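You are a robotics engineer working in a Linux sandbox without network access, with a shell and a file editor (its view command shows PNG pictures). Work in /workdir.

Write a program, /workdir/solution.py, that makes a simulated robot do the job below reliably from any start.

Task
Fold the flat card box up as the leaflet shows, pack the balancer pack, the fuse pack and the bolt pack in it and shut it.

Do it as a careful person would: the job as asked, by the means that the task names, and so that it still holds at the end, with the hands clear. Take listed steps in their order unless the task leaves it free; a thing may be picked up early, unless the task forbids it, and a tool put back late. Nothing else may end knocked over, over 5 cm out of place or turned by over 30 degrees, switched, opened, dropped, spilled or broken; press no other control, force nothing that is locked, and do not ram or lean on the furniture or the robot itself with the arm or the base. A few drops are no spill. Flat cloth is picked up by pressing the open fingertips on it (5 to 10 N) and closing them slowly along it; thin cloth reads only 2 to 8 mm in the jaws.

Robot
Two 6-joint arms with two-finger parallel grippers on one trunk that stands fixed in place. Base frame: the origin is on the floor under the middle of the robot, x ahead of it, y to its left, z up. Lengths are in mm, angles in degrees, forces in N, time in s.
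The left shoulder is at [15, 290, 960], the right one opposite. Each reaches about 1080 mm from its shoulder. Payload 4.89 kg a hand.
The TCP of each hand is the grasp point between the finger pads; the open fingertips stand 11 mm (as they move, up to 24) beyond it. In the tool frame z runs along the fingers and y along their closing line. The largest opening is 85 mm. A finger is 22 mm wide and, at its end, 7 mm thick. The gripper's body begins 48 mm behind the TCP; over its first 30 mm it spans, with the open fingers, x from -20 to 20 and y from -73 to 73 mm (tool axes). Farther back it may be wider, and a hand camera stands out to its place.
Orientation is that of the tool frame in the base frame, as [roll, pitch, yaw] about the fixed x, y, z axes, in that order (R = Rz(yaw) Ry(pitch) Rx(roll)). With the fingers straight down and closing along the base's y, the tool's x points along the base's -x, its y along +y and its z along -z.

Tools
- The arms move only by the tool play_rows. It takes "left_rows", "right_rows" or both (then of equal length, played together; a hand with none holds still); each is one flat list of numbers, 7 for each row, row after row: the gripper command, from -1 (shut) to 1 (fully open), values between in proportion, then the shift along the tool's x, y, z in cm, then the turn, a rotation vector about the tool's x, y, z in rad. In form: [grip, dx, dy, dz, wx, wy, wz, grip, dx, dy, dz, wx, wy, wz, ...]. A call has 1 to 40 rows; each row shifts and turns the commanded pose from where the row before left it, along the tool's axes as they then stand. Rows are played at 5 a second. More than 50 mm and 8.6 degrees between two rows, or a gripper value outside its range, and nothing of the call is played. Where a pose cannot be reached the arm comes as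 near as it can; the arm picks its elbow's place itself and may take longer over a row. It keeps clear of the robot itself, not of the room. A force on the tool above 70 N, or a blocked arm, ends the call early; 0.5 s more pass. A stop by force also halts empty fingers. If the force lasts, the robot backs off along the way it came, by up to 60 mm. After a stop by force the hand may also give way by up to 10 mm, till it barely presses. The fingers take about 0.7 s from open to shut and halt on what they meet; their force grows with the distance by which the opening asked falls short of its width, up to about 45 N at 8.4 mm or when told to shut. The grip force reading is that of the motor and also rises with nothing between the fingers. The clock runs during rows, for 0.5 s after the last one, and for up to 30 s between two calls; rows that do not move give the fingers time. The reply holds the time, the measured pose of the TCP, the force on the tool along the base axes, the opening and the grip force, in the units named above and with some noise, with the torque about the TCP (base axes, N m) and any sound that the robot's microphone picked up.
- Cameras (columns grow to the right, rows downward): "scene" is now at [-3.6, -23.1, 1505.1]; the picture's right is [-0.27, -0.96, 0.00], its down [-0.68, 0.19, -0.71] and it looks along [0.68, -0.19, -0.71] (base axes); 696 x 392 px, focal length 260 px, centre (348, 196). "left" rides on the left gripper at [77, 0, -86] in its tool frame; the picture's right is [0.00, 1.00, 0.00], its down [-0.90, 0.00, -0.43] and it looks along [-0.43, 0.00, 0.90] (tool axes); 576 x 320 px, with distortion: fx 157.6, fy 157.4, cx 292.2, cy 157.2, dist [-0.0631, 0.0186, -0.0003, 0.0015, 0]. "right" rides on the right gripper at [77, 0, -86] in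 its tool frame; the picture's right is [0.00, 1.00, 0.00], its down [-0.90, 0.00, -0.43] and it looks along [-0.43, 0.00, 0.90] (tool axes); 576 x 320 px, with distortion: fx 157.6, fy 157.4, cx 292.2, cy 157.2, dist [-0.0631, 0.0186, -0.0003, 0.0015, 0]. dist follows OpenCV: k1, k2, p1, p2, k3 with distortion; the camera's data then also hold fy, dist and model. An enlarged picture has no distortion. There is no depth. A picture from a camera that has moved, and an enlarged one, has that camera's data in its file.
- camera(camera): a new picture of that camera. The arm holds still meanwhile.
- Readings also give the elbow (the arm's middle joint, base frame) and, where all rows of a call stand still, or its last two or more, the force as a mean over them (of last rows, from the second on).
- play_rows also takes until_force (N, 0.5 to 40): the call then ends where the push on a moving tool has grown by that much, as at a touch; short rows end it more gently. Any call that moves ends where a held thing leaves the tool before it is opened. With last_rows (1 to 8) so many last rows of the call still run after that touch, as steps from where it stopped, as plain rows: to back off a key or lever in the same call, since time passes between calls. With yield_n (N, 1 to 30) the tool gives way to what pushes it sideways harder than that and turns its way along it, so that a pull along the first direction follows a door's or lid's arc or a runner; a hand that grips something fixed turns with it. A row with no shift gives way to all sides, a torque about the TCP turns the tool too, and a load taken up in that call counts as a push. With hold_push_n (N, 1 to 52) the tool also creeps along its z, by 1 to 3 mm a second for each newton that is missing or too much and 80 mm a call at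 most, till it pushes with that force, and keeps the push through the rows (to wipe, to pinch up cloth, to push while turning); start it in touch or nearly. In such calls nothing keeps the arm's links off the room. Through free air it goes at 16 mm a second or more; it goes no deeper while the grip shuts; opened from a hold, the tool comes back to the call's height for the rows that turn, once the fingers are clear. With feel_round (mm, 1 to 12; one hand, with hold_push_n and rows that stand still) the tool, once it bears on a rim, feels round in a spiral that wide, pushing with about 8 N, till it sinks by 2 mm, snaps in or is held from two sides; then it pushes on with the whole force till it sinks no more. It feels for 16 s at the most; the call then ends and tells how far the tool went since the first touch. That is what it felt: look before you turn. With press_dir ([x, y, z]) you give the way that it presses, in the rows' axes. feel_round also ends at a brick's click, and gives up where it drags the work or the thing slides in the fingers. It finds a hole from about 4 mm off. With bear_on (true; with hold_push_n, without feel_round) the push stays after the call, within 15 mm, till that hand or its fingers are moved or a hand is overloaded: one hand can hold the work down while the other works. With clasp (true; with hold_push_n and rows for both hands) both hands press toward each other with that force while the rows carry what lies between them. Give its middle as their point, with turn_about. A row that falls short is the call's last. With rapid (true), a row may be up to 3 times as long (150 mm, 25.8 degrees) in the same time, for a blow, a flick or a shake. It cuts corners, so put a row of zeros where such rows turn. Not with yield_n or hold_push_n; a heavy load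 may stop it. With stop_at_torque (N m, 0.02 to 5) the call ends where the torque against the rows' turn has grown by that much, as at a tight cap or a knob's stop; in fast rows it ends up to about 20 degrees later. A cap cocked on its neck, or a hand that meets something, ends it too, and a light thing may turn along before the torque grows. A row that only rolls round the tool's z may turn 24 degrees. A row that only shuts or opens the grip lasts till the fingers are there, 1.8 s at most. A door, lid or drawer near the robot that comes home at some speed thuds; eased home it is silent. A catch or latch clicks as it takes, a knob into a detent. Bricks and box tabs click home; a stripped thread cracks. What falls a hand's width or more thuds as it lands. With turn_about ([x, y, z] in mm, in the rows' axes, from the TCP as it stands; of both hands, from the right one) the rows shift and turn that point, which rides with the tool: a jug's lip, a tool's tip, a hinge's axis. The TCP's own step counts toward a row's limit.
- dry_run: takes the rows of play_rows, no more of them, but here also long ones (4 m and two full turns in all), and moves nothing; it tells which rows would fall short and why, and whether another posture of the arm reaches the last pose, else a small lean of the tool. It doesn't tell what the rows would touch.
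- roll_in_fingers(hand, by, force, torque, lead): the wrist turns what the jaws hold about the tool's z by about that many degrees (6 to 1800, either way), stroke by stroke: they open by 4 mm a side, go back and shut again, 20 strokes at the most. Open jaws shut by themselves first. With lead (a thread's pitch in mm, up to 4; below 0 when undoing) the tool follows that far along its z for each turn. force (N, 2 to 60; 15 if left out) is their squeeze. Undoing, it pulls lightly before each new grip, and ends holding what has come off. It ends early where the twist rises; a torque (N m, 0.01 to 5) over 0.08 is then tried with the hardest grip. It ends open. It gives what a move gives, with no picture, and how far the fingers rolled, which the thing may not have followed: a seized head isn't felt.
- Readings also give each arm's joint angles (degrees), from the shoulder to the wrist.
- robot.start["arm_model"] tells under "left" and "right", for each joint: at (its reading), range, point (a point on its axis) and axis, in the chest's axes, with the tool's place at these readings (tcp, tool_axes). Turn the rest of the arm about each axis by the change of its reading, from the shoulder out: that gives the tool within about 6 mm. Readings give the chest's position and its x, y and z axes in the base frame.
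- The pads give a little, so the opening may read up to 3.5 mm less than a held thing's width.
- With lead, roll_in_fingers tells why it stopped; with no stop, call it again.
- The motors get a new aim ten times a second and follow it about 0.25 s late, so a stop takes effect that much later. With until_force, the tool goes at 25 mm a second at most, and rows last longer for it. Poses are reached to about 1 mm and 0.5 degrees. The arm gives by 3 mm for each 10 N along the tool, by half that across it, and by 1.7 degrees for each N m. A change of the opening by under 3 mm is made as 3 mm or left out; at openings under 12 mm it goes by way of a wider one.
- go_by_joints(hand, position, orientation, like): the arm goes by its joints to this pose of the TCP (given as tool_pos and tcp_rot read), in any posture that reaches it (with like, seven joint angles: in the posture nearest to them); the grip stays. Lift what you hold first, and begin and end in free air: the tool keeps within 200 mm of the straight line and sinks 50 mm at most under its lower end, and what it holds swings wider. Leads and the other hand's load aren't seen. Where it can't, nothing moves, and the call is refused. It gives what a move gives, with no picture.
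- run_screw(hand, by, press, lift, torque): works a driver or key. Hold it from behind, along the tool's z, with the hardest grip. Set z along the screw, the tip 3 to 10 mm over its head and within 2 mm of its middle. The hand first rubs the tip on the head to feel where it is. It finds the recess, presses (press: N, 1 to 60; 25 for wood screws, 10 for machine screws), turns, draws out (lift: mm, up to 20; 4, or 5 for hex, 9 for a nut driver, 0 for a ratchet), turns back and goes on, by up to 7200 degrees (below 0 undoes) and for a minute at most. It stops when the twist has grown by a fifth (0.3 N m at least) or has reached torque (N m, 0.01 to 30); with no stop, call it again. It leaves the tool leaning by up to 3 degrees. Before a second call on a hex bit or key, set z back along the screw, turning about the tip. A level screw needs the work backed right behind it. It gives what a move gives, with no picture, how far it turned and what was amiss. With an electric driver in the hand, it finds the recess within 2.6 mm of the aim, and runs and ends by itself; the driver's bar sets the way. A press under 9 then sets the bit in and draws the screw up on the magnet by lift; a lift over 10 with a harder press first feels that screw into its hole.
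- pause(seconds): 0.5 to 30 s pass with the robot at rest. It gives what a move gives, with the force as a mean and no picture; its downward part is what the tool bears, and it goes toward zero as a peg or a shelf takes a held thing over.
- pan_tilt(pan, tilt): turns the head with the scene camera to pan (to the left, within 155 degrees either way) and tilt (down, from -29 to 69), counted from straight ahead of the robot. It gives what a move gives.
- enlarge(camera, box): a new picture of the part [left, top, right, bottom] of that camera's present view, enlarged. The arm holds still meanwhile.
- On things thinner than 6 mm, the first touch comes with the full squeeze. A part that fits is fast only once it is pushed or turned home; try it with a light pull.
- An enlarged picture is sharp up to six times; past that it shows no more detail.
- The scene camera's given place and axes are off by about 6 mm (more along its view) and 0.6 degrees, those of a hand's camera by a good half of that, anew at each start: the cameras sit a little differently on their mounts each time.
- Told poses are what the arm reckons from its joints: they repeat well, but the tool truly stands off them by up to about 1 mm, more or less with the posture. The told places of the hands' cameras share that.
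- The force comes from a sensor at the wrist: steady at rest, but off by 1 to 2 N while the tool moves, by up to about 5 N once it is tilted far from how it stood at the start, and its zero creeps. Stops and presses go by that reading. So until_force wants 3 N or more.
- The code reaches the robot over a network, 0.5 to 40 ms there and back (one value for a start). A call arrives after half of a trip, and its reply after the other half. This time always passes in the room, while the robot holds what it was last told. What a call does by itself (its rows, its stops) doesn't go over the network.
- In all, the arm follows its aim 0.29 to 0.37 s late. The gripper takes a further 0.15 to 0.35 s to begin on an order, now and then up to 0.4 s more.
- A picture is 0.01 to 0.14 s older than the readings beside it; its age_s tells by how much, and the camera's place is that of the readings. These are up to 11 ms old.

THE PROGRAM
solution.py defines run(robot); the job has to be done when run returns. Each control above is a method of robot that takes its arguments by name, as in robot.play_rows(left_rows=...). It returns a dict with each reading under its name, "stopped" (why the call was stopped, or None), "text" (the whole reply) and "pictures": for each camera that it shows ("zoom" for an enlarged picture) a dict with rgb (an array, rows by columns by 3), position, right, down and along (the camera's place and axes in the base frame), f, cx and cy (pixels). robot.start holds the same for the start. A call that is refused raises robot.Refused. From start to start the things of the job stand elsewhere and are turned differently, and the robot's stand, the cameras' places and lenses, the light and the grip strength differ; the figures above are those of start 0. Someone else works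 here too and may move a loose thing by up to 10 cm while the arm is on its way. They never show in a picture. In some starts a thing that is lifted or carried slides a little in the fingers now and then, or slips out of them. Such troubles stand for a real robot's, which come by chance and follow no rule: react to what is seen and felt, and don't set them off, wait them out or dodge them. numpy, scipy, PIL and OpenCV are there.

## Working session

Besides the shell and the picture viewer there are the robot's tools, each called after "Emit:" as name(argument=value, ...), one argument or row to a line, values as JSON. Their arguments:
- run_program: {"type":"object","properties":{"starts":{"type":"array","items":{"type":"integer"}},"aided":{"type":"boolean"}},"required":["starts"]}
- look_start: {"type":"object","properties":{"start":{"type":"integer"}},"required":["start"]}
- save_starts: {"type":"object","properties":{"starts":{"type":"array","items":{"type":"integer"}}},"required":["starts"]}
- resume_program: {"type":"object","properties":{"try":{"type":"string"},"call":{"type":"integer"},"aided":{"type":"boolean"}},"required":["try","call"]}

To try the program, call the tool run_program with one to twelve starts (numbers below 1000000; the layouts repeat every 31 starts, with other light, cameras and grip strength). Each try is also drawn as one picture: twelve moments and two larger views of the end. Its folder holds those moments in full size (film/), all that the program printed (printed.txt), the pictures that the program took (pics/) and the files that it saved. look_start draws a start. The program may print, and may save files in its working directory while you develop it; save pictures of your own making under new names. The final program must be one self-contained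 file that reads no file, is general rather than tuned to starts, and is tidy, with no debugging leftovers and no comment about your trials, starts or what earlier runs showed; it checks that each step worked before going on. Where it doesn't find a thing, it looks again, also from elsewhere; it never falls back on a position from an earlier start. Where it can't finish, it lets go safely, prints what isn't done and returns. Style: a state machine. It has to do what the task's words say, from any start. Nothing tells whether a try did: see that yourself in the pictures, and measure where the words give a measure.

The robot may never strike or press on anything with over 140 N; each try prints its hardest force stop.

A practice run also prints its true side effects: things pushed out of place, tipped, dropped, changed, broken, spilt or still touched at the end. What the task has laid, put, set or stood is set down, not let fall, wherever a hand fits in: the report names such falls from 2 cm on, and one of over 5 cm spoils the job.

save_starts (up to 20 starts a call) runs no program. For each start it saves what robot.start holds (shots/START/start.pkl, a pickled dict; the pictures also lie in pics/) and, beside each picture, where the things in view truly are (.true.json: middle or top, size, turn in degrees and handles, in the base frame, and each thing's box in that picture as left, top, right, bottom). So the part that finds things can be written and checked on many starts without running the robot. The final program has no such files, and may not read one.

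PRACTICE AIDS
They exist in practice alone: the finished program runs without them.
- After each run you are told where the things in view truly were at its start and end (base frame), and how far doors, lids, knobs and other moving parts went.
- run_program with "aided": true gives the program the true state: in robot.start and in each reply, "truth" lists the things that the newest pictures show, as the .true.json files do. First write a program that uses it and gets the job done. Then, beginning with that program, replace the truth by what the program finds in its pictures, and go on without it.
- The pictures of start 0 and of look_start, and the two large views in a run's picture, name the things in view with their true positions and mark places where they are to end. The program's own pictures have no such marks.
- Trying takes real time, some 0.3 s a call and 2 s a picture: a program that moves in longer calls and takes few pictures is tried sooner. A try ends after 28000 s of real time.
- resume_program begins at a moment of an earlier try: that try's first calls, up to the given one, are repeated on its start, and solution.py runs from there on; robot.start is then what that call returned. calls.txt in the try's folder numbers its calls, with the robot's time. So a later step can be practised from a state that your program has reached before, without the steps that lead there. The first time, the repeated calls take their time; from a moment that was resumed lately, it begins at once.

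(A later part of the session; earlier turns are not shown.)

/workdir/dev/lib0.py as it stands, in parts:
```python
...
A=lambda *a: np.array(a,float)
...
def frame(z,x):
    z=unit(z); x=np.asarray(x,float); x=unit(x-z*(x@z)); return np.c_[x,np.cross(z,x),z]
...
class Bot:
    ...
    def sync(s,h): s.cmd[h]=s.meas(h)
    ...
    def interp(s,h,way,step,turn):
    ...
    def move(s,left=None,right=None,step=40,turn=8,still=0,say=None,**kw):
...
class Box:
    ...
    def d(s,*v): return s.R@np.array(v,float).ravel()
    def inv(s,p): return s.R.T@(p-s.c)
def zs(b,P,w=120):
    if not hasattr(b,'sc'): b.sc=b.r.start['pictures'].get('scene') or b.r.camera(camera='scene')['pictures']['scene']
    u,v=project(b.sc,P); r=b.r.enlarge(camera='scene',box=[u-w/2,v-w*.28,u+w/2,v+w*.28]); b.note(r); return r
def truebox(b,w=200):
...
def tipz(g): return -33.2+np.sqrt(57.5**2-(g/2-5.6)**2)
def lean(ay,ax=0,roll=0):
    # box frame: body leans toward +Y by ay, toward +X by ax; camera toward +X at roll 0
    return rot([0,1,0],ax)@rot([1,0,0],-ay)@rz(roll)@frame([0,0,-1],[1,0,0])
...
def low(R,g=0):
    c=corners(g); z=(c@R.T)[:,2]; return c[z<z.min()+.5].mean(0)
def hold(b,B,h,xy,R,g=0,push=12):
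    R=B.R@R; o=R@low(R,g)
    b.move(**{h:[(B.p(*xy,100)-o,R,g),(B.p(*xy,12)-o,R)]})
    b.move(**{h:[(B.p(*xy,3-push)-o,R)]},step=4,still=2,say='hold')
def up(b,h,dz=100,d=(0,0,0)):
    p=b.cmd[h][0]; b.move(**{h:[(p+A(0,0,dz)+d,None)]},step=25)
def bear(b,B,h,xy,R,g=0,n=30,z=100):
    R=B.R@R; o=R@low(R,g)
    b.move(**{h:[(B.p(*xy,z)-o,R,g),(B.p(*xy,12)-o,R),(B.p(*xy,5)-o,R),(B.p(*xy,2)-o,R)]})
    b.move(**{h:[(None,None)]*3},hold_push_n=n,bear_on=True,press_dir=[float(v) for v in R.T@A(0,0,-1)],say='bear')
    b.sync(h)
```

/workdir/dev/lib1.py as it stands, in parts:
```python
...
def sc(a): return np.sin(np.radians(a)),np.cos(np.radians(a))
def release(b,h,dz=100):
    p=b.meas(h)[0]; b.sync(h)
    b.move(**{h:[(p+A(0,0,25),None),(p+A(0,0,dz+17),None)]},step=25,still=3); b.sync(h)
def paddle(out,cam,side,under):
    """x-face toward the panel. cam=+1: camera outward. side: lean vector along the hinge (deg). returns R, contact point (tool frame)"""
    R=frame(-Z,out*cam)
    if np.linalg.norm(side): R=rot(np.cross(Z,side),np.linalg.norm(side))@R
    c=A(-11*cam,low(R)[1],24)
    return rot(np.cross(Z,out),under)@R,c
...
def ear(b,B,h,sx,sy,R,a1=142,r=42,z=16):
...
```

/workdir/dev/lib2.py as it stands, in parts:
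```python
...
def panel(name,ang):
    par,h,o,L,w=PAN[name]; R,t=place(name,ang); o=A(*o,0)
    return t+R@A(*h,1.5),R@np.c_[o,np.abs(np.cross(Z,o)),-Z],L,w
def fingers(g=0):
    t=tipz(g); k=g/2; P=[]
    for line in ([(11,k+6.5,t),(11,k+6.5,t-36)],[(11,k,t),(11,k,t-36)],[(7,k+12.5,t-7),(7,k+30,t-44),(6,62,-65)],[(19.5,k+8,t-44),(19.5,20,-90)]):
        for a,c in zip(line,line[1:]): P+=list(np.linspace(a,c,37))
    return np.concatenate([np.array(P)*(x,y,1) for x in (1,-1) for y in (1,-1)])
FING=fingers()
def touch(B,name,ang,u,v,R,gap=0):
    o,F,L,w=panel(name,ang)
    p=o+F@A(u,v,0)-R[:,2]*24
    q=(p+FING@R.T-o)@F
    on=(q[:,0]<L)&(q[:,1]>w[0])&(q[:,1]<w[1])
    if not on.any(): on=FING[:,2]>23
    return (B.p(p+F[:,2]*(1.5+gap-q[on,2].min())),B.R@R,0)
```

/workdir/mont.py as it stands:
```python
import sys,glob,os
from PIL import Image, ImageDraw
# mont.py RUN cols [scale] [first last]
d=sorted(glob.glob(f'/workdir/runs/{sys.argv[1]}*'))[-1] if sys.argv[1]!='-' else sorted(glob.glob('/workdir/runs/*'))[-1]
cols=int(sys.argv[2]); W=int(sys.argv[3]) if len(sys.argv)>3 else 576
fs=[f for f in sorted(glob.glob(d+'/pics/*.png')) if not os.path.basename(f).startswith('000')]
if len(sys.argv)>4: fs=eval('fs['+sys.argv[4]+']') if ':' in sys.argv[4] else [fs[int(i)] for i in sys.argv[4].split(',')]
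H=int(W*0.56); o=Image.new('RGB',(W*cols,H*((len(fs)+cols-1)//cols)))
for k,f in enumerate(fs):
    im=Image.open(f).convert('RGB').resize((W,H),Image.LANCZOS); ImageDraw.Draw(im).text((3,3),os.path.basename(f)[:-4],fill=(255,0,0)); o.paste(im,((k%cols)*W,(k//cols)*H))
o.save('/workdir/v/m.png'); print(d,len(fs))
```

Emit:
resume_program(
  try="025_start9",
  call=167,
  aided=true,
)

```text
start 9: the program ran to its end; ended at 376 s after 42 calls; force stops 0; side effects: spares box lid is still touched; picture: runs/029_start9/film.png
truly, at the start (base frame, mm): flat card box middle [741.0, -273.0, 741.0], turned -177.0 degrees; balancer pack middle [1004.0, 16.0, 749.0], turned 147.0 degrees; flat card box inside top [741.0, -275.0, 743.0], turned -177.0 degrees; fuse pack middle [975.0, -87.0, 748.0], turned -7.0 degrees; bolt pack middle [786.0, 66.0, 748.0], turned -43.0 degrees; flat card box right lid wing middle [646.0, -481.0, 741.0], turned to 0.0 degrees (shut 90.0, open 0.0); flat card box right back ear middle [628.0, -380.0, 741.0], turned to 0.0 degrees (shut 90.0, open 0.0); flat card box lid middle [753.0, -471.0, 741.0], turned to -0.0 degrees (shut 90.0, open 0.0); flat card box back wall middle [747.0, -375.0, 741.0], turned to -0.0 degrees (shut 90.0, open 0.0); flat card box lid flap middle [759.0, -563.0, 741.0], turned to 0.0 degrees (shut 90.0, open 0.0); flat card box right side middle [622.0, -280.0, 741.0], turned to -0.0 degrees (shut 90.0, open 0.0); flat card box left lid wing middle [861.0, -468.0, 741.0], turned to 0.0 degrees (shut 90.0, open 0.0); flat card box left back ear middle [866.0, -366.0, 741.0], turned to 0.0 degrees (shut 90.0, open 0.0); flat card box left side middle [860.0, -266.0, 741.0], turned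 to -0.0 degrees (shut 90.0, open 0.0); flat card box right front ear middle [616.0, -181.0, 741.0], turned to -0.0 degrees (shut 90.0, open 0.0); flat card box front wall middle [735.0, -172.0, 741.0], turned to -0.0 degrees (shut 90.0, open 0.0)
truly, at the end (base frame, mm): flat card box middle [670.0, -86.0, 742.0], turned -178.0 degrees; balancer pack middle [1004.0, 16.0, 749.0], turned 147.0 degrees; fuse pack middle [975.0, -87.0, 748.0], turned -7.0 degrees; bolt pack middle [786.0, 66.0, 748.0], turned -43.0 degrees; flat card box lid flap middle [670.0, -104.0, 898.0], turned to 101.0 degrees (shut 90.0, open 0.0); flat card box lid middle [672.0, -154.0, 851.0], turned to 55.4 degrees (shut 90.0, open 0.0); flat card box right lid wing middle [585.0, -137.0, 845.0], turned to 91.9 degrees (shut 90.0, open 0.0); flat card box right side middle [578.0, -90.0, 769.0], turned to 89.9 degrees (shut 90.0, open 0.0); flat card box left lid wing middle [758.0, -130.0, 845.0], turned to 90.4 degrees (shut 90.0, open 0.0); flat card box right front ear middle [605.0, -18.0, 769.0], turned to 89.6 degrees (shut 90.0, open 0.0); flat card box right back ear middle [610.0, -160.0, 769.0], turned to 89.3 degrees (shut 90.0, open 0.0); flat card box back wall middle [673.0, -173.0, 766.0], turned to 62.4 degrees (shut 90.0, open 0.0); flat card box wall top middle [667.0, -16.0, 797.0], turned to 81.8 degrees (shut 90.0, open 0.0); flat card box left back ear middle [735.0, -155.0, 769.0], turned to 89.7 degrees (shut 90.0, open 0.0); flat card box inner wall middle [667.0, -19.0, 770.0], turned to 97.4 degrees (shut 90.0, open 0.0); flat card box front wall middle [667.0, -12.0, 769.0], turned to 89.5 degrees (shut 90.0, open 0.0)
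truly, parts that move: flat card box right lid wing turns from 90 (shut) to 0 (open) degrees: 0 at the start, 0 to 115.3 on the way, 91.9 at the end; flat card box right back ear turns from 90 (shut) to 0 (open) degrees: 0 at the start, 0 to 161.7 on the way, 89.3 at the end; flat card box lid turns from 90 (shut) to 0 (open) degrees: -0 at the start, -0 to 92.6 on the way, 55.4 at the end; flat card box back wall turns from 90 (shut) to 0 (open) degrees: -0 at the start, -0 to 90.6 on the way, 62.4 at the end; flat card box lid flap turns from 90 (shut) to 0 (open) degrees: 0 at the start, 0 to 101.4 on the way, 101 at the end; flat card box right side turns from 90 (shut) to 0 (open) degrees: -0 at the start, -0 to 89.9 on the way, 89.9 at the end; flat card box left lid wing turns from 90 (shut) to 0 (open) degrees: 0 at the start, 0 to 90.4 on the way, 90.4 at the end; flat card box left back ear turns from 90 (shut) to 0 (open) degrees: 0 at the start, 0 to 160.6 on the way, 89.7 at the end
s=89 wt=84 [667.0, -109.0, 742.0] -179.0 0
lean 0
ear right t 314.9 p [ 732.8 -141.8  780.7] err [-1.4 -0.   0.7] F [-0.9 -0.4 -0.1] w 0.0
   fw=90 iw=97 lbe=161 llw=90 ls=89 lf=101 rbe=79 rfe=90 rlw=92 rs=89 wt=84 [667.0, -108.0, 742.0] -179.0 0
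lean 0
ear right t 330.4 p [ 600.5 -145.3  781.2] err [-0.7 -0.8  1.2] F [ 3.9 -4.2 -0.2] w 0.0
   fw=90 iw=97 lbe=95 llw=90 ls=89 lf=101 rbe=162 rfe=90 rlw=92 rs=89 wt=84 [666.0, -108.0, 742.0] -179.0 0
   fw=90 iw=97 lbe=95 llw=90 ls=89 lf=101 rbe=95 rfe=90 rlw=92 rs=89 wt=84 [667.0, -109.0, 742.0] -179.0 0
in right t 343.2 p [ 575.  -317.7  721.2] err [-1.3  0.9  0.7] F [-1.  -0.4  0.3] w 0.0
    a,l,f,w,w,e,e [0.1, 0.0, 101.4, 92.1, 90.4, 95.1, 94.7] [667.0, -108.0, 742.0] 0
raise right t 345.7 p [ 574.6 -303.7  798.8] err [-1.4  0.   0.3] F [-1.3 -0.6 -1.8] w 0.0
    a,l,f,w,w,e,e [23.8, 8.5, 101.4, 92.1, 90.4, 95.1, 94.7] [667.0, -109.0, 743.0] 1
raise right t 348.3 p [ 573.1 -254.4  841.9] err [-1.9  0.   0.2] F [-1.4 -1.9  0.2] w 0.0
    a,l,f,w,w,e,e [56.8, 8.6, 101.4, 92.1, 90.4, 95.1, 94.7] [667.0, -108.0, 742.0] 1
raise right t 350.8 p [ 573.  -203.4  851.2] err [-1.  -0.1  0.9] F [-1.5 -1.8 -0.1] w 0.0
    a,l,f,w,w,e,e [87.2, 6.7, 101.4, 92.1, 90.4, 95.1, 94.7] [667.0, -108.0, 742.0] 0
close right t 353.4 p [ 648.4 -181.   851.7] err [-1.2  0.1  1.4] F [-2.7 -3.   1.4] w 0.0
    a,l,f,w,w,e,e [90.6, 23.2, 101.4, 92.1, 90.4, 95.1, 94.9] [670.0, -105.0, 742.0] 0
close right t 355.9 p [ 648.1 -164.   841.2] err [-1.1 -1.   2.3] F [-2.  -5.8  3.6] w 0.0
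    a,l,f,w,w,e,e [90.6, 49.2, 101.4, 112.8, 90.4, 95.3, 95.2] [670.0, -104.0, 742.0] 0
    a,l,f,w,w,e,e [90.6, 48.2, 101.4, 92.1, 90.4, 95.3, 95.2] [670.0, -101.0, 741.0] 0
close right t 362.1 p [ 647.8 -156.3  835.2] err [-1.3  0.8  1.9] F [-1.1 -0.6  4.2] w 0.0
    a,l,f,w,w,e,e [90.6, 57.6, 101.4, 92.1, 90.4, 95.3, 95.2] [670.0, -97.0, 741.0] 0
close right t 364.3 p [ 647.5 -153.   829. ] err [-1.5  0.4  1.8] F [-1.1 -1.1  4.2] w 0.0
    a,l,f,w,w,e,e [90.6, 70.4, 101.4, 92.1, 90.4, 95.3, 95.2] [670.0, -97.0, 741.0] 0
close right t 366.4 p [ 647.7 -150.7  823.8] err [-1.2  0.5  2.1] F [-1.1 -1.2  4. ] w 0.0
    a,l,f,w,w,e,e [90.6, 80.1, 101.2, 92.1, 90.4, 95.3, 95.2] [670.0, -97.0, 741.0] 0
close right t 368.6 p [ 647.7 -149.4  817.9] err [-1.2  0.2  3.8] F [-1.5 -1.   8.8] w 0.0
    a,l,f,w,w,e,e [90.6, 89.9, 101.1, 92.1, 90.4, 95.3, 95.2] [670.0, -96.0, 741.0] 0
    a,l,f,w,w,e,e [62.4, 55.4, 101.0, 91.9, 90.4, 89.3, 89.7] [670.0, -86.0, 742.0] 0
```

```bash
cd /workdir
sed -n '150,162p' runs/024_start9/calls.txt
python3 - <<'EOF'
s=open('/workdir/dev/lib2.py').read()
s=s[:s.index('def touch')]+'''def touch(B,name,ang,u,v,R,gap=0,g=0,f=0):
    o,F,L,w=panel(name,ang); P=fingers(g) if g else FING
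    if f: P=P[P[:,1]*f>0]
    p=o+F@A(u,v,0)-R@A(0,f*g/2,tipz(g))
    q=(p+P@R.T-o)@F
    on=(q[:,0]<L)&(q[:,1]>w[0])&(q[:,1]<w[1])
    if not on.any(): on=P[:,2]>tipz(g)-1
    return (B.p(p+F[:,2]*(1.5+gap-q[on,2].min())),B.R@R,g)
'''
open('/workdir/dev/lib2.py','w').write(s)
EOF
cat > dev/e16.py <<'EOF'
def run(robot):
    b=Bot(robot); b.T['flat card box']={'centre':(697,-200,741)}
    B=truebox(b)
    R,_=paddle(Y,-1,Y*0,45)
    b.move(right=[(B.p(0,350,60),B.R@R)]+[touch(B,'flap',dict(flap=15),60,0,R)]+[touch(B,'flap',dict(flap=a),36,0,R) for a in np.linspace(25,92,10)]+[touch(B,'flap',dict(flap=30),50,0,R),(B.p(0,340,130),None)],step=20,say='flap')
    release(b,'left',90); B=truebox(b)
    hold(b,B,'left',(0,-30),lean(-15),0,7)
    R=B.R@lean(0); up(b,'left',90)
    b.move(left=[(B.p(0,-71,110),R,35),(B.p(0,-71,50),R,35)],step=25,still=1); b.move(left=[(None,None,6)],still=4)
    b.move(left=[(b.cmd['left'][0]+A(668-B.c[0],0,0),None)],step=10,still=2); b.move(left=[(None,None,30)],still=3); up(b,'left',70)
    B=truebox(b)
    bear(b,B,'left',(0,-10),lean(-25),0,35)
    b.move(right=[(B.p(0,200,150),B.R@lean(15))])
    ear(b,B,'right',-1,1,lean(10),164); ear(b,B,'right',1,1,lean(10),164)
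    b.move(right=[(B.p(100,200,150),B.R@lean(0))]); B=truebox(b)
    R=frame([-.78,-.35,-.5],[1,0,0])
    def lid(a,l,r,x=76,gap=0): return touch(B,'lid',dict(back=a,lid=l),r,x,R,gap)
    p=lid(0,0,70,gap=6)[0]
    b.move(right=[(p+B.d(35,30,110),B.R@R,0),(p+B.d(30,0,0),None),(p,None)],step=20,still=1,say='in')
    b.move(right=[lid(a,min(a/3,8),70) for a in np.linspace(0,91,20)],step=20,still=20,say='raise')
    b.move(right=[lid(a,0,70) for a in np.linspace(90,40,8)]+[(B.p(120,260,120),None)],step=20)
    release(b,'left',90); B=truebox(b)
EOF
cat dev/lib0.py dev/lib1.py dev/lib2.py dev/e16.py > solution.py
```

```text
150 267.3 s play_rows
151 267.4 s enlarge
152 269.1 s play_rows
153 271.1 s play_rows
154 273.2 s play_rows
155 276.7 s play_rows
156 279.4 s play_rows
157 279.4 s enlarge
158 285.9 s play_rows
159 286.0 s enlarge
160 290.5 s pause
161 293.4 s play_rows
162 293.5 s enlarge
```

```bash
cd /workdir && python3 - <<'EOF'
s=open('/workdir/dev/e16.py').read()
s=s.replace("    hold(b,B,'left',(0,-30),lean(-15),0,7)\n","").replace("; up(b,'left',90)\n","\n")
open('/workdir/dev/e16.py','w').write(s)
EOF
cat dev/lib0.py dev/lib1.py dev/lib2.py dev/e16.py > solution.py
```

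```text
(no output)
```

Emit:
resume_program(
  try="024_start9",
  call=156,
  aided=true,
)

```text
start 9: the program ran to its end; ended at 353 s after 31 calls; force stops 1, the hardest at 86 N; side effects: none; picture: runs/030_start9/film.png
truly, at the start (base frame, mm): flat card box middle [741.0, -273.0, 741.0], turned -177.0 degrees; balancer pack middle [1004.0, 16.0, 749.0], turned 147.0 degrees; flat card box inside top [741.0, -275.0, 743.0], turned -177.0 degrees; fuse pack middle [975.0, -87.0, 748.0], turned -7.0 degrees; bolt pack middle [786.0, 66.0, 748.0], turned -43.0 degrees; flat card box right lid wing middle [646.0, -481.0, 741.0], turned to 0.0 degrees (shut 90.0, open 0.0); flat card box right back ear middle [628.0, -380.0, 741.0], turned to 0.0 degrees (shut 90.0, open 0.0); flat card box lid middle [753.0, -471.0, 741.0], turned to -0.0 degrees (shut 90.0, open 0.0); flat card box back wall middle [747.0, -375.0, 741.0], turned to -0.0 degrees (shut 90.0, open 0.0); flat card box lid flap middle [759.0, -563.0, 741.0], turned to 0.0 degrees (shut 90.0, open 0.0); flat card box right side middle [622.0, -280.0, 741.0], turned to -0.0 degrees (shut 90.0, open 0.0); flat card box left lid wing middle [861.0, -468.0, 741.0], turned to 0.0 degrees (shut 90.0, open 0.0); flat card box left back ear middle [866.0, -366.0, 741.0], turned to 0.0 degrees (shut 90.0, open 0.0); flat card box left side middle [860.0, -266.0, 741.0], turned to -0.0 degrees (shut 90.0, open 0.0); flat card box right front ear middle [616.0, -181.0, 741.0], turned to -0.0 degrees (shut 90.0, open 0.0); flat card box front wall middle [735.0, -172.0, 741.0], turned to -0.0 degrees (shut 90.0, open 0.0)
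truly, at the end (base frame, mm): flat card box middle [670.0, -100.0, 741.0], turned 180.0 degrees; balancer pack middle [1004.0, 16.0, 749.0], turned 147.0 degrees; flat card box inside top [670.0, -102.0, 743.0], turned 180.0 degrees; bolt pack middle [786.0, 66.0, 748.0], turned -43.0 degrees; flat card box right lid wing middle [583.0, -282.0, 813.0], turned to 92.0 degrees (shut 90.0, open 0.0); flat card box wall top middle [670.0, -29.0, 796.0], turned to 93.9 degrees (shut 90.0, open 0.0); flat card box lid flap middle [669.0, -361.0, 841.0], turned to 40.3 degrees (shut 90.0, open 0.0); flat card box inner wall middle [670.0, -33.0, 769.0], turned to 85.3 degrees (shut 90.0, open 0.0); flat card box front wall middle [670.0, -26.0, 769.0], turned to 89.5 degrees (shut 90.0, open 0.0); flat card box right front ear middle [608.0, -29.0, 769.0], turned to 89.6 degrees (shut 90.0, open 0.0); flat card box right side middle [578.0, -100.0, 769.0], turned to 89.8 degrees (shut 90.0, open 0.0); flat card box left side middle [761.0, -101.0, 769.0], turned to 89.8 degrees (shut 90.0, open 0.0); flat card box right back ear middle [607.0, -168.0, 769.0], turned to 96.6 degrees (shut 90.0, open 0.0); flat card box left back ear middle [732.0, -169.0, 769.0], turned to 95.4 degrees (shut 90.0, open 0.0); flat card box lid middle [669.0, -288.0, 792.0], turned to -0.1 degrees (shut 90.0, open 0.0); flat card box back wall middle [669.0, -200.0, 753.0], turned to 24.3 degrees (shut 90.0, open 0.0)
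truly, parts that move: flat card box right lid wing turns from 90 (shut) to 0 (open) degrees: 0 at the start, 0 to 158.8 on the way, 92 at the end; flat card box right back ear turns from 90 (shut) to 0 (open) degrees: 0 at the start, 0 to 165 on the way, 96.6 at the end; flat card box lid turns from 90 (shut) to 0 (open) degrees: -0 at the start, -0.1 to 4.2 on the way, -0.1 at the end; flat card box back wall turns from 90 (shut) to 0 (open) degrees: -0 at the start, -0.1 to 24.3 on the way, 24.3 at the end; flat card box lid flap turns from 90 (shut) to 0 (open) degrees: 0 at the start, 0 to 70 on the way, 40.3 at the end; flat card box right side turns from 90 (shut) to 0 (open) degrees: -0 at the start, -0 to 89.8 on the way, 89.8 at the end; flat card box left lid wing turns from 90 (shut) to 0 (open) degrees: 0 at the start, 0 to 155.5 on the way, 90.5 at the end; flat card box left back ear turns from 90 (shut) to 0 (open) degrees: 0 at the start, 0 to 162 on the way, 95.4 at the end
   iw=95 lbe=84 llw=90 ls=89 lf=33 rbe=79 rlw=92 rs=89 wt=84 [699.0, -109.0, 742.0] 179.0 0
flap right t 287.1 p [ 695.4 -449.1  869.9] err [-0.2 -0.1 -0.1] F [ 1.5 -1.8 -0.7] w 0.0
   iw=95 lbe=84 llw=90 ls=89 lf=41 rbe=79 rlw=92 rs=89 wt=84 [699.0, -109.0, 742.0] 179.0 0
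   fw=90 iw=96 lbe=84 llw=90 ls=89 lf=41 rbe=79 rfe=90 rlw=92 rs=89 wt=83 [668.0, -109.0, 742.0] 180.0 0
bear left t 304.1 p [669.  -95.5 778.5] err [ 0.9 -0.8 12. ] F [-3.7 -4.2 33. ] w 0.0
lean 0
ear right t 315.2 p [ 733.3 -147.6  779.5] err [-0.8  0.4 -0.1] F [-0.6 -1.2  0.1] w 0.0
   fw=90 iw=85 lbe=162 llw=90 ls=90 lf=41 rbe=79 rfe=90 rlw=92 rs=90 wt=95 [668.0, -109.0, 742.0] 180.0 0
lean 0
ear right t 330.7 p [ 600.  -146.4  779.8] err [-1.1  0.2  0.2] F [ 1.  -1.1 -0.3] w 0.0
   fw=90 iw=85 lbe=96 llw=90 ls=90 lf=41 rbe=165 rfe=90 rlw=92 rs=90 wt=95 [668.0, -108.0, 742.0] 179.0 0
   fw=90 iw=85 lbe=96 llw=90 ls=90 lf=41 rbe=97 rfe=90 rlw=92 rs=90 wt=95 [668.0, -108.0, 742.0] 179.0 0
in right t 343.4 p [ 570.7 -314.4  720.8] err [-0.3  0.3  0.3] F [-1.   0.1  0.1] w 0.0
   TXT ['stops so far: 1, the hardest at 86 N', 'stopped in row 7 (left hand): the force on the tool passed its limit at 86 N (the readings are from after the stop); the commanded pose is now the measured one']
raise right t 345.4 p [ 571.5 -315.4  779.3] err [0. 0. 0.] F [-0.7  0.5  0.1] w 0.0
   TXT ['stops so far: 1, the hardest at 86 N']
   TXT ['stops so far: 1, the hardest at 86 N']
   bw=24 fw=90 iw=85 lbe=95 llw=90 ls=90 lf=40 rbe=97 rfe=90 rlw=92 rs=90 wt=94 [670.0, -100.0, 741.0] 180.0 0
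```

```bash
cd /workdir && sed -n '176,190p' runs/030_start9/calls.txt && python3 mont.py - 2 696 -2:
```

```text
176 324.8 s play_rows
177 330.7 s play_rows
178 330.7 s enlarge
179 335.3 s pause
180 338.0 s play_rows
181 339.3 s play_rows
182 339.3 s enlarge
183 343.4 s play_rows
184 345.4 s play_rows
185 351.0 s play_rows
186 353.3 s play_rows
187 353.3 s enlarge
/workdir/runs/030_start9 2
```

View /workdir/v/m.png

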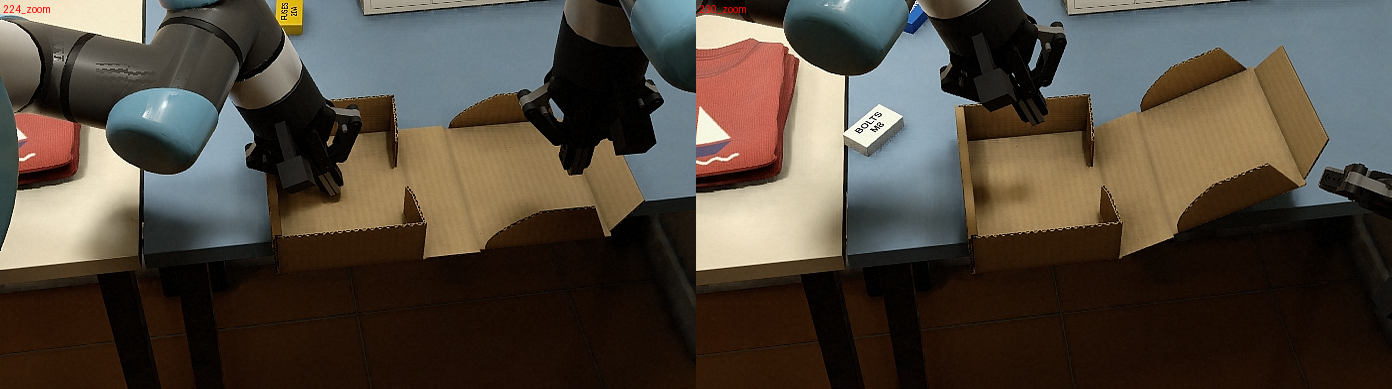

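```bash
cd /workdir
cat > dev/e16.py <<'EOF'
def run(robot):
    b=Bot(robot); b.T['flat card box']={'centre':(697,-200,741)}
    release(b,'left',70); B=truebox(b)
    bear(b,B,'left',(0,10),lean(-30,0,90),0,30)
    R=frame([-.78,-.35,-.5],[1,0,0])
    def lid(a,l,r,x=76,gap=0): return touch(B,'lid',dict(back=a,lid=l),r,x,R,gap)
    p=lid(0,0,70,gap=6)[0]
    b.move(right=[(p+B.d(35,30,110),B.R@R,0),(p+B.d(30,0,0),None),(p,None)],step=20,still=1,say='in')
    b.move(right=[lid(a,min(a/3,8),70) for a in np.linspace(0,91,20)],step=20,still=20,say='raise')
    b.move(right=[lid(a,0,70) for a in np.linspace(90,40,8)]+[(B.p(120,260,120),None)],step=20)
    release(b,'left',90); B=truebox(b)
    def look():
        zs(b,B.p(0,20,70),150); print('    a,l,f,w,w,e,e',[b.T[k]['now'] for k in ('back wall','lid','lid flap','right lid wing','left lid wing','right back ear','left back ear') if k in b.T],b.T['flat card box']['centre'],b.T['flat card box']['tilt'])
    R=B.R@lean(-50); o=R@low(R)
    b.move(left=[(B.p(0,-71,100)-o,R,0),(B.p(0,-71,66)-o,R),(B.p(0,-71,58)-o,R)],step=25)
    b.move(left=[(None,None)]*3,hold_push_n=35,bear_on=True,press_dir=[float(v) for v in R.T@A(0,0,-1)],say='bear'); b.sync('left')
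    def top(a,l,ln,g,gap=0,r=82): return touch(B,'lid',dict(back=a,lid=l),r,0,lean(ln),gap,g,1)
    def ln(l): return np.degrees(np.arccos((2.5+82*sc(l)[0])/85))
    b.move(right=[top(45,0,72,0,25),top(45,0,72,0)],step=25)
    b.move(right=[top(a,(a-45)/5,72-(a-45)/4,0) for a in np.linspace(45,89,10)],step=20,say='up'); look()
    b.move(right=[top(89,l,np.interp(l,[9,60],[61,ln(60)]),np.interp(l,[9,35],[0,85])) for l in np.linspace(9,60,14)],step=20,still=2,say='over'); look()
    b.sync('left'); p=b.cmd['left'][0]
    b.move(left=[(p+A(0,0,22),None),(p+A(0,0,22)+B.d(0,-70,10),None)],right=[(None,None)],step=15,still=2); b.sync('left'); look()
EOF
cat dev/lib0.py dev/lib1.py dev/lib2.py dev/e16.py > solution.py; python3 -c "
exec(open('solution.py').read()); print(lean(40)[:,1])"
```

```text
[ 0.  -0.8  0.6]
```

Emit:
resume_program(
  try="030_start9",
  call=182,
  aided=true,
)

```text
start 9: the program ran to its end; ended at 383 s after 19 calls; force stops 0; side effects: spares box lid is still touched; picture: runs/031_start9/film.png
truly, at the start (base frame, mm): flat card box middle [741.0, -273.0, 741.0], turned -177.0 degrees; balancer pack middle [1004.0, 16.0, 749.0], turned 147.0 degrees; flat card box inside top [741.0, -275.0, 743.0], turned -177.0 degrees; fuse pack middle [975.0, -87.0, 748.0], turned -7.0 degrees; bolt pack middle [786.0, 66.0, 748.0], turned -43.0 degrees; flat card box right lid wing middle [646.0, -481.0, 741.0], turned to 0.0 degrees (shut 90.0, open 0.0); flat card box right back ear middle [628.0, -380.0, 741.0], turned to 0.0 degrees (shut 90.0, open 0.0); flat card box lid middle [753.0, -471.0, 741.0], turned to -0.0 degrees (shut 90.0, open 0.0); flat card box back wall middle [747.0, -375.0, 741.0], turned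 to -0.0 degrees (shut 90.0, open 0.0); flat card box lid flap middle [759.0, -563.0, 741.0], turned to 0.0 degrees (shut 90.0, open 0.0); flat card box right side middle [622.0, -280.0, 741.0], turned to -0.0 degrees (shut 90.0, open 0.0); flat card box left lid wing middle [861.0, -468.0, 741.0], turned to 0.0 degrees (shut 90.0, open 0.0); flat card box left back ear middle [866.0, -366.0, 741.0], turned to 0.0 degrees (shut 90.0, open 0.0); flat card box left side middle [860.0, -266.0, 741.0], turned to -0.0 degrees (shut 90.0, open 0.0); flat card box right front ear middle [616.0, -181.0, 741.0], turned to -0.0 degrees (shut 90.0, open 0.0); flat card box front wall middle [735.0, -172.0, 741.0], turned to -0.0 degrees (shut 90.0, open 0.0)
truly, at the end (base frame, mm): flat card box middle [668.0, -106.0, 742.0], turned 180.0 degrees; balancer pack middle [1004.0, 16.0, 749.0], turned 147.0 degrees; fuse pack middle [975.0, -87.0, 748.0], turned -7.0 degrees; bolt pack middle [786.0, 66.0, 748.0], turned -43.0 degrees; flat card box lid middle [668.0, -121.0, 833.0], turned to 57.4 degrees (shut 90.0, open 0.0); flat card box back wall middle [668.0, -180.0, 769.0], turned to 90.6 degrees (shut 90.0, open 0.0); flat card box right back ear middle [606.0, -173.0, 769.0], turned to 96.7 degrees (shut 90.0, open 0.0); flat card box wall top middle [669.0, -35.0, 796.0], turned to 93.6 degrees (shut 90.0, open 0.0); flat card box lid flap middle [669.0, -39.0, 870.0], turned to 31.0 degrees (shut 90.0, open 0.0); flat card box right lid wing middle [582.0, -106.0, 817.0], turned to 92.1 degrees (shut 90.0, open 0.0); flat card box front wall middle [669.0, -32.0, 769.0], turned to 89.5 degrees (shut 90.0, open 0.0); flat card box left lid wing middle [755.0, -107.0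, 817.0], turned to 90.4 degrees (shut 90.0, open 0.0); flat card box inner wall middle [669.0, -39.0, 769.0], turned to 85.7 degrees (shut 90.0, open 0.0); flat card box right side middle [577.0, -105.0, 769.0], turned to 89.8 degrees (shut 90.0, open 0.0); flat card box right front ear middle [607.0, -35.0, 769.0], turned to 89.6 degrees (shut 90.0, open 0.0); folded red t-shirt middle [840.0, 253.0, 771.0], turned -89.0 degrees
truly, parts that move: flat card box right lid wing turns from 90 (shut) to 0 (open) degrees: 0 at the start, 0 to 92.1 on the way, 92.1 at the end; flat card box right back ear turns from 90 (shut) to 0 (open) degrees: 0 at the start, 0 to 165 on the way, 96.7 at the end; flat card box lid turns from 90 (shut) to 0 (open) degrees: -0 at the start, -0 to 57.4 on the way, 57.4 at the end; flat card box back wall turns from 90 (shut) to 0 (open) degrees: -0 at the start, -0.1 to 90.6 on the way, 90.6 at the end; flat card box lid flap turns from 90 (shut) to 0 (open) degrees: 0 at the start, 0 to 40.8 on the way, 31 at the end; flat card box right side turns from 90 (shut) to 0 (open) degrees: -0 at the start, -0 to 89.8 on the way, 89.8 at the end; flat card box left lid wing turns from 90 (shut) to 0 (open) degrees: 0 at the start, 0 to 90.5 on the way, 90.4 at the end; flat card box left back ear turns from 90 (shut) to 0 (open) degrees: 0 at the start, 0 to 162 on the way, 95.5 at the end
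   fw=90 iw=85 lbe=96 ls=90 rbe=97 rfe=90 rlw=92 rs=90 wt=95 [668.0, -108.0, 742.0] 179.0 0
bear left t 347.0 p [ 667.6 -115.2  768.5] err [-0.3  0.3  0.2] F [-8.  -0.1 29.1] w 0.0
in right t 351.1 p [ 571.3 -315.5  720.6] err [ 0.3 -0.8  0.1] F [-1.  -0.1 -0.2] w 0.0
raise right t 359.8 p [ 572.  -189.5  879.6] err [-0.2  0.4 -0.1] F [-0.1 -1.6  0.3] w 0.0
   bw=40 fw=90 iw=86 lbe=96 ls=90 l=8 lf=41 rbe=97 rfe=90 rlw=92 rs=90 wt=94 [668.0, -108.0, 741.0] 180.0 0
bear left t 370.6 p [667.2 -22.6 814.3] err [-0.8  0.2 -4.1] F [-5.6 -3.4 26.6] w 0.0
up right t 376.0 p [ 667.  -196.6  889.5] err [-1.   0.3 -0.4] F [ 1.9 -3.3 -0.8] w 0.0
    a,l,f,w,w,e,e [90.6, 5.5, 40.6, 92.1, 90.4, 96.8, 95.5] [669.0, -108.0, 742.0] 0
over right t 380.0 p [ 667.9 -156.   829.5] err [-0.1 -0.1  1.3] F [ 1.1 -3.7  4.9] w 85.5
    a,l,f,w,w,e,e [90.4, 56.6, 37.6, 92.1, 90.4, 96.8, 95.5] [669.0, -108.0, 741.0] 0
    a,l,f,w,w,e,e [90.6, 57.4, 31.0, 92.1, 90.4, 96.7, 95.5] [668.0, -106.0, 741.0] 0
```

```bash
cd /workdir && tail -1 runs/031_start9/calls.txt; cat > dev/e17.py <<'EOF'
def run(robot):
    b=Bot(robot); b.T['flat card box']={'centre':(697,-150,741)}
    B=truebox(b)
    def look():
        zs(b,B.p(0,0,60),130); print('    a,l,f,w,w,e,e',[b.T[k]['now'] for k in ('back wall','lid','lid flap','right lid wing','left lid wing','right back ear','left back ear') if k in b.T],b.T['flat card box']['centre'],b.T['flat card box']['tilt'])
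    def top(a,l,ln,g,gap=0,r=82): return touch(B,'lid',dict(back=a,lid=l),r,0,lean(ln),gap,g,1)
    def ln(l): return np.degrees(np.arccos((2.5+82*sc(min(l,80))[0])/85))
    def flap(l,f,gap=0,d=30): return touch(B,'flap',dict(back=90,lid=l,flap=f),d,0,lean(-45),gap)
    b.move(left=[(B.p(0,-150,175),None),flap(58,31,15),flap(58,31)],right=[top(89,60,ln(60),85)],step=20)
    b.move(left=[flap(59,f) for f in np.linspace(31,95,10)],right=[(None,None)],step=20,still=1,say='bend'); look()
    for (l0,f0),(l1,f1) in (((59,95),(67,107)),((67,107),(71,107)),((71,107),(74,107))):
        W=np.linspace((l0,f0),(l1,f1),5)
        b.move(left=[flap(l,f) for l,f in W],right=[top(89,l+1,ln(l),85) for l,f in W],step=20,still=1,say='tuck'); look()
    b.move(left=[(b.cmd['left'][0]+B.d(0,-20,8),None),(b.cmd['left'][0]+B.d(0,-40,50),None)],right=[(None,None)],step=10); look()
    b.move(right=[top(89,l,ln(l),85) for l in np.linspace(75,94,8)],step=20,still=25,say='shut'); look()
    b.move(right=[(b.cmd['right'][0]+B.d(0,6,10),None),(b.cmd['right'][0]+B.d(0,20,100),None)],step=20); look()
    for i in range(3): b.r.pause(seconds=15); look()
EOF
cat dev/lib0.py dev/lib1.py dev/lib2.py dev/e17.py > solution.py
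```

```text
201 383.5 s enlarge
```

Emit:
resume_program(
  try="031_start9",
  call=201,
  aided=true,
)

```text
start 9: the program ran to its end; ended at 454 s after 23 calls; force stops 0; side effects: spares box lid is still touched; picture: runs/032_start9/film.png
truly, at the start (base frame, mm): flat card box middle [741.0, -273.0, 741.0], turned -177.0 degrees; balancer pack middle [1004.0, 16.0, 749.0], turned 147.0 degrees; flat card box inside top [741.0, -275.0, 743.0], turned -177.0 degrees; fuse pack middle [975.0, -87.0, 748.0], turned -7.0 degrees; bolt pack middle [786.0, 66.0, 748.0], turned -43.0 degrees; flat card box right lid wing middle [646.0, -481.0, 741.0], turned to 0.0 degrees (shut 90.0, open 0.0); flat card box right back ear middle [628.0, -380.0, 741.0], turned to 0.0 degrees (shut 90.0, open 0.0); flat card box lid middle [753.0, -471.0, 741.0], turned to -0.0 degrees (shut 90.0, open 0.0); flat card box back wall middle [747.0, -375.0, 741.0], turned to -0.0 degrees (shut 90.0, open 0.0); flat card box lid flap middle [759.0, -563.0, 741.0], turned to 0.0 degrees (shut 90.0, open 0.0); flat card box right side middle [622.0, -280.0, 741.0], turned to -0.0 degrees (shut 90.0, open 0.0); flat card box left lid wing middle [861.0, -468.0, 741.0], turned to 0.0 degrees (shut 90.0, open 0.0); flat card box left back ear middle [866.0, -366.0, 741.0], turned to 0.0 degrees (shut 90.0, open 0.0); flat card box left side middle [860.0, -266.0, 741.0], turned to -0.0 degrees (shut 90.0, open 0.0); flat card box right front ear middle [616.0, -181.0, 741.0], turned to -0.0 degrees (shut 90.0, open 0.0); flat card box front wall middle [735.0, -172.0, 741.0], turned to -0.0 degrees (shut 90.0, open 0.0)
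truly, at the end (base frame, mm): flat card box middle [668.0, -88.0, 741.0], turned 180.0 degrees; balancer pack middle [1004.0, 16.0, 749.0], turned 147.0 degrees; flat card box inside top [668.0, -90.0, 743.0], turned 180.0 degrees; fuse pack middle [975.0, -87.0, 748.0], turned -7.0 degrees; bolt pack middle [786.0, 66.0, 748.0], turned -43.0 degrees; flat card box lid middle [668.0, -142.0, 850.0], turned to 55.2 degrees (shut 90.0, open 0.0); flat card box wall top middle [669.0, -17.0, 796.0], turned to 93.5 degrees (shut 90.0, open 0.0); flat card box lid flap middle [668.0, -81.0, 913.0], turned to 38.5 degrees (shut 90.0, open 0.0); flat card box front wall middle [669.0, -14.0, 769.0], turned to 89.5 degrees (shut 90.0, open 0.0); flat card box right lid wing middle [582.0, -123.0, 841.0], turned to 91.9 degrees (shut 90.0, open 0.0); flat card box inner wall middle [669.0, -21.0, 769.0], turned to 85.7 degrees (shut 90.0, open 0.0); flat card box left lid wing middle [755.0, -123.0, 841.0], turned to 90.4 degrees (shut 90.0, open 0.0); flat card box right front ear middle [606.0, -17.0, 769.0], turned to 89.6 degrees (shut 90.0, open 0.0); flat card box back wall middle [668.0, -172.0, 767.0], turned to 69.5 degrees (shut 90.0, open 0.0); flat card box right back ear middle [606.0, -158.0, 769.0], turned to 90.6 degrees (shut 90.0, open 0.0); flat card box left back ear middle [730.0, -159.0, 769.0], turned to 90.5 degrees (shut 90.0, open 0.0)
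truly, parts that move: flat card box right lid wing turns from 90 (shut) to 0 (open) degrees: 0 at the start, 0 to 92.1 on the way, 91.9 at the end; flat card box right back ear turns from 90 (shut) to 0 (open) degrees: 0 at the start, 0 to 105.7 on the way, 90.6 at the end; flat card box lid turns from 90 (shut) to 0 (open) degrees: -0 at the start, -0 to 85.2 on the way, 55.2 at the end; flat card box back wall turns from 90 (shut) to 0 (open) degrees: -0 at the start, -0 to 91 on the way, 69.5 at the end; flat card box lid flap turns from 90 (shut) to 0 (open) degrees: 0 at the start, 0 to 85.1 on the way, 38.5 at the end; flat card box right side turns from 90 (shut) to 0 (open) degrees: -0 at the start, -0 to 89.8 on the way, 89.8 at the end; flat card box left lid wing turns from 90 (shut) to 0 (open) degrees: 0 at the start, 0 to 90.4 on the way, 90.4 at the end; flat card box left back ear turns from 90 (shut) to 0 (open) degrees: 0 at the start, 0 to 105.7 on the way, 90.5 at the end
   bw=91 fw=90 iw=86 lbe=96 llw=90 l=57 lf=31 rbe=97 rlw=92 rs=90 wt=94 [668.0, -106.0, 741.0] 180.0 0
bend left t 389.2 p [667.6 -27.4 860.6] err [-0.4  1.2  1.5] F [ 1.  -0.4  1.4] w 0.0
bend right t 389.2 p [ 668.1 -154.5  827.9] err [ 0.1 -0.6 -0.3] F [ 1.1 -3.9  0.1] w 85.2
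    a,l,f,w,w,e,e [89.9, 62.5, 71.0, 92.1, 90.4, 96.6, 95.5] [669.0, -112.0, 741.0] 0
tuck left t 391.2 p [667.6 -25.7 839.8] err [-0.4  1.9  1.7] F [0.5 1.2 0.9] w 0.0
tuck right t 391.2 p [ 668.2 -150.2  822.8] err [ 0.2 -0.6 -0.2] F [ 0.6 -6.3  1.9] w 85.2
    a,l,f,w,w,e,e [90.6, 68.8, 83.3, 92.1, 90.4, 96.6, 95.5] [669.0, -112.0, 741.0] 0
tuck left t 393.1 p [667.9 -24.  831.3] err [-0.1  1.8  2.7] F [0.3 1.2 4.8] w 0.0
tuck right t 393.1 p [ 668.1 -148.5  820.4] err [ 0.1 -0.7 -0.2] F [ 0.1 -7.2  1.5] w 85.5
    a,l,f,w,w,e,e [90.6, 71.0, 85.1, 92.1, 90.4, 96.6, 95.5] [669.0, -112.0, 741.0] 0
tuck left t 395.1 p [668.5 -22.5 825.6] err [0.5 2.5 4.2] F [-0.2  2.   8.4] w 0.0
tuck right t 395.1 p [ 668.3 -147.8  821.4] err [ 0.3 -1.2  2.8] F [ 1.1 -5.9  7.2] w 86.4
    a,l,f,w,w,e,e [87.4, 74.8, 80.9, 92.1, 90.4, 96.6, 95.5] [669.0, -111.0, 741.0] 0
    a,l,f,w,w,e,e [90.6, 73.6, 46.4, 92.1, 90.4, 96.6, 95.5] [669.0, -111.0, 741.0] 0
shut right t 404.8 p [ 669.5 -145.3  807.2] err [ 1.5 -2.3 11.4] F [-1.  -7.7 26.4] w 84.3
    a,l,f,w,w,e,e [91.0, 85.2, 36.9, 92.1, 90.4, 105.7, 105.7] [670.0, -102.0, 741.0] 0
    a,l,f,w,w,e,e [69.6, 55.1, 38.4, 91.9, 90.4, 90.6, 90.5] [668.0, -88.0, 741.0] 0
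    a,l,f,w,w,e,e [69.5, 55.2, 38.4, 91.9, 90.4, 90.6, 90.5] [668.0, -88.0, 741.0] 0
    a,l,f,w,w,e,e [69.5, 55.2, 38.4, 91.9, 90.4, 90.6, 90.5] [668.0, -88.0, 741.0] 0
    a,l,f,w,w,e,e [69.5, 55.2, 38.5, 91.9, 90.4, 90.6, 90.5] [668.0, -88.0, 741.0] 0
```

```bash
cd /workdir
cat > dev/e17.py <<'EOF'
def run(robot):
    b=Bot(robot); b.T['flat card box']={'centre':(697,-150,741)}
    B=truebox(b)
    def look():
        zs(b,B.p(0,0,60),130); print('    a,l,f,w,w,e,e',[b.T[k]['now'] for k in ('back wall','lid','lid flap','right lid wing','left lid wing','right back ear','left back ear') if k in b.T],b.T['flat card box']['centre'],b.T['flat card box']['tilt'])
    def top(l):
        e=90-l; s,c=sc(e); ln=e+np.degrees(np.arcsin((1.5+14.5*c-1.0*s)/85)); R=lean(ln)
        return (B.p(A(0,75.2,42)-R@A(0,-42.5,11)),B.R@R,85)
    def tip(y,z,ln):
        R,c=paddle(-Y,1,Y*0,ln); return (B.p(A(0,y,z)-R@c),B.R@R,0)
    b.move(left=[tip(-125,60,45),tip(-84,45,45)],right=[top(57)],step=20,still=1); look()
    b.move(left=[tip(-60,45,45)],step=2,until_force=6,say='wall'); look()
    y=B.inv(b.cmd['left'][0])[1]-B.inv(tip(-75.6,45,45)[0])[1]; print('dy',y)
    C=Box(B.p(0,y,0),0); C.R=B.R
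    R,c=paddle(-Y,1,Y*0,20)
    def flap(l,f,gap=0,d=30): return touch(C,'flap',dict(back=90,lid=l,flap=f),d,0,R,gap)
    b.move(left=[tip(-130,55,45),tip(-130,160,20),flap(57,31,15,25),flap(57,31,0,25)],right=[top(57)],step=20)
    b.move(left=[flap(57,f,0,d) for f,d in np.linspace((31,25),(85,38),10)],right=[(None,None)],step=20,still=1,say='bend'); look()
    W=np.linspace((57,85),(68,103),6)
    b.move(left=[flap(l,f,0,40) for l,f in W],right=[top(l) for l,f in W],step=20,still=1,say='tuck'); look()
    b.move(left=[tip(-63.5+y,64,20)],right=[top(71)],step=3,still=1,say='tuck'); look()
    b.move(left=[(None,None)],right=[top(l) for l in (73,75,77)],step=3,still=1,say='tuck'); look()
    b.move(left=[tip(-90,68,20),tip(-110,110,20)],right=[(None,None)],step=10); look()
    b.move(right=[top(l) for l in np.linspace(77,94,8)],step=20,still=25,say='shut'); look()
    b.move(right=[(b.cmd['right'][0]+B.d(0,6,10),None),(b.cmd['right'][0]+B.d(0,40,150),None)],step=20); look()
    for i in range(2): b.r.pause(seconds=20); look()
EOF
cat dev/lib0.py dev/lib1.py dev/lib2.py dev/e17.py > solution.py
```

```text
(no output)
```

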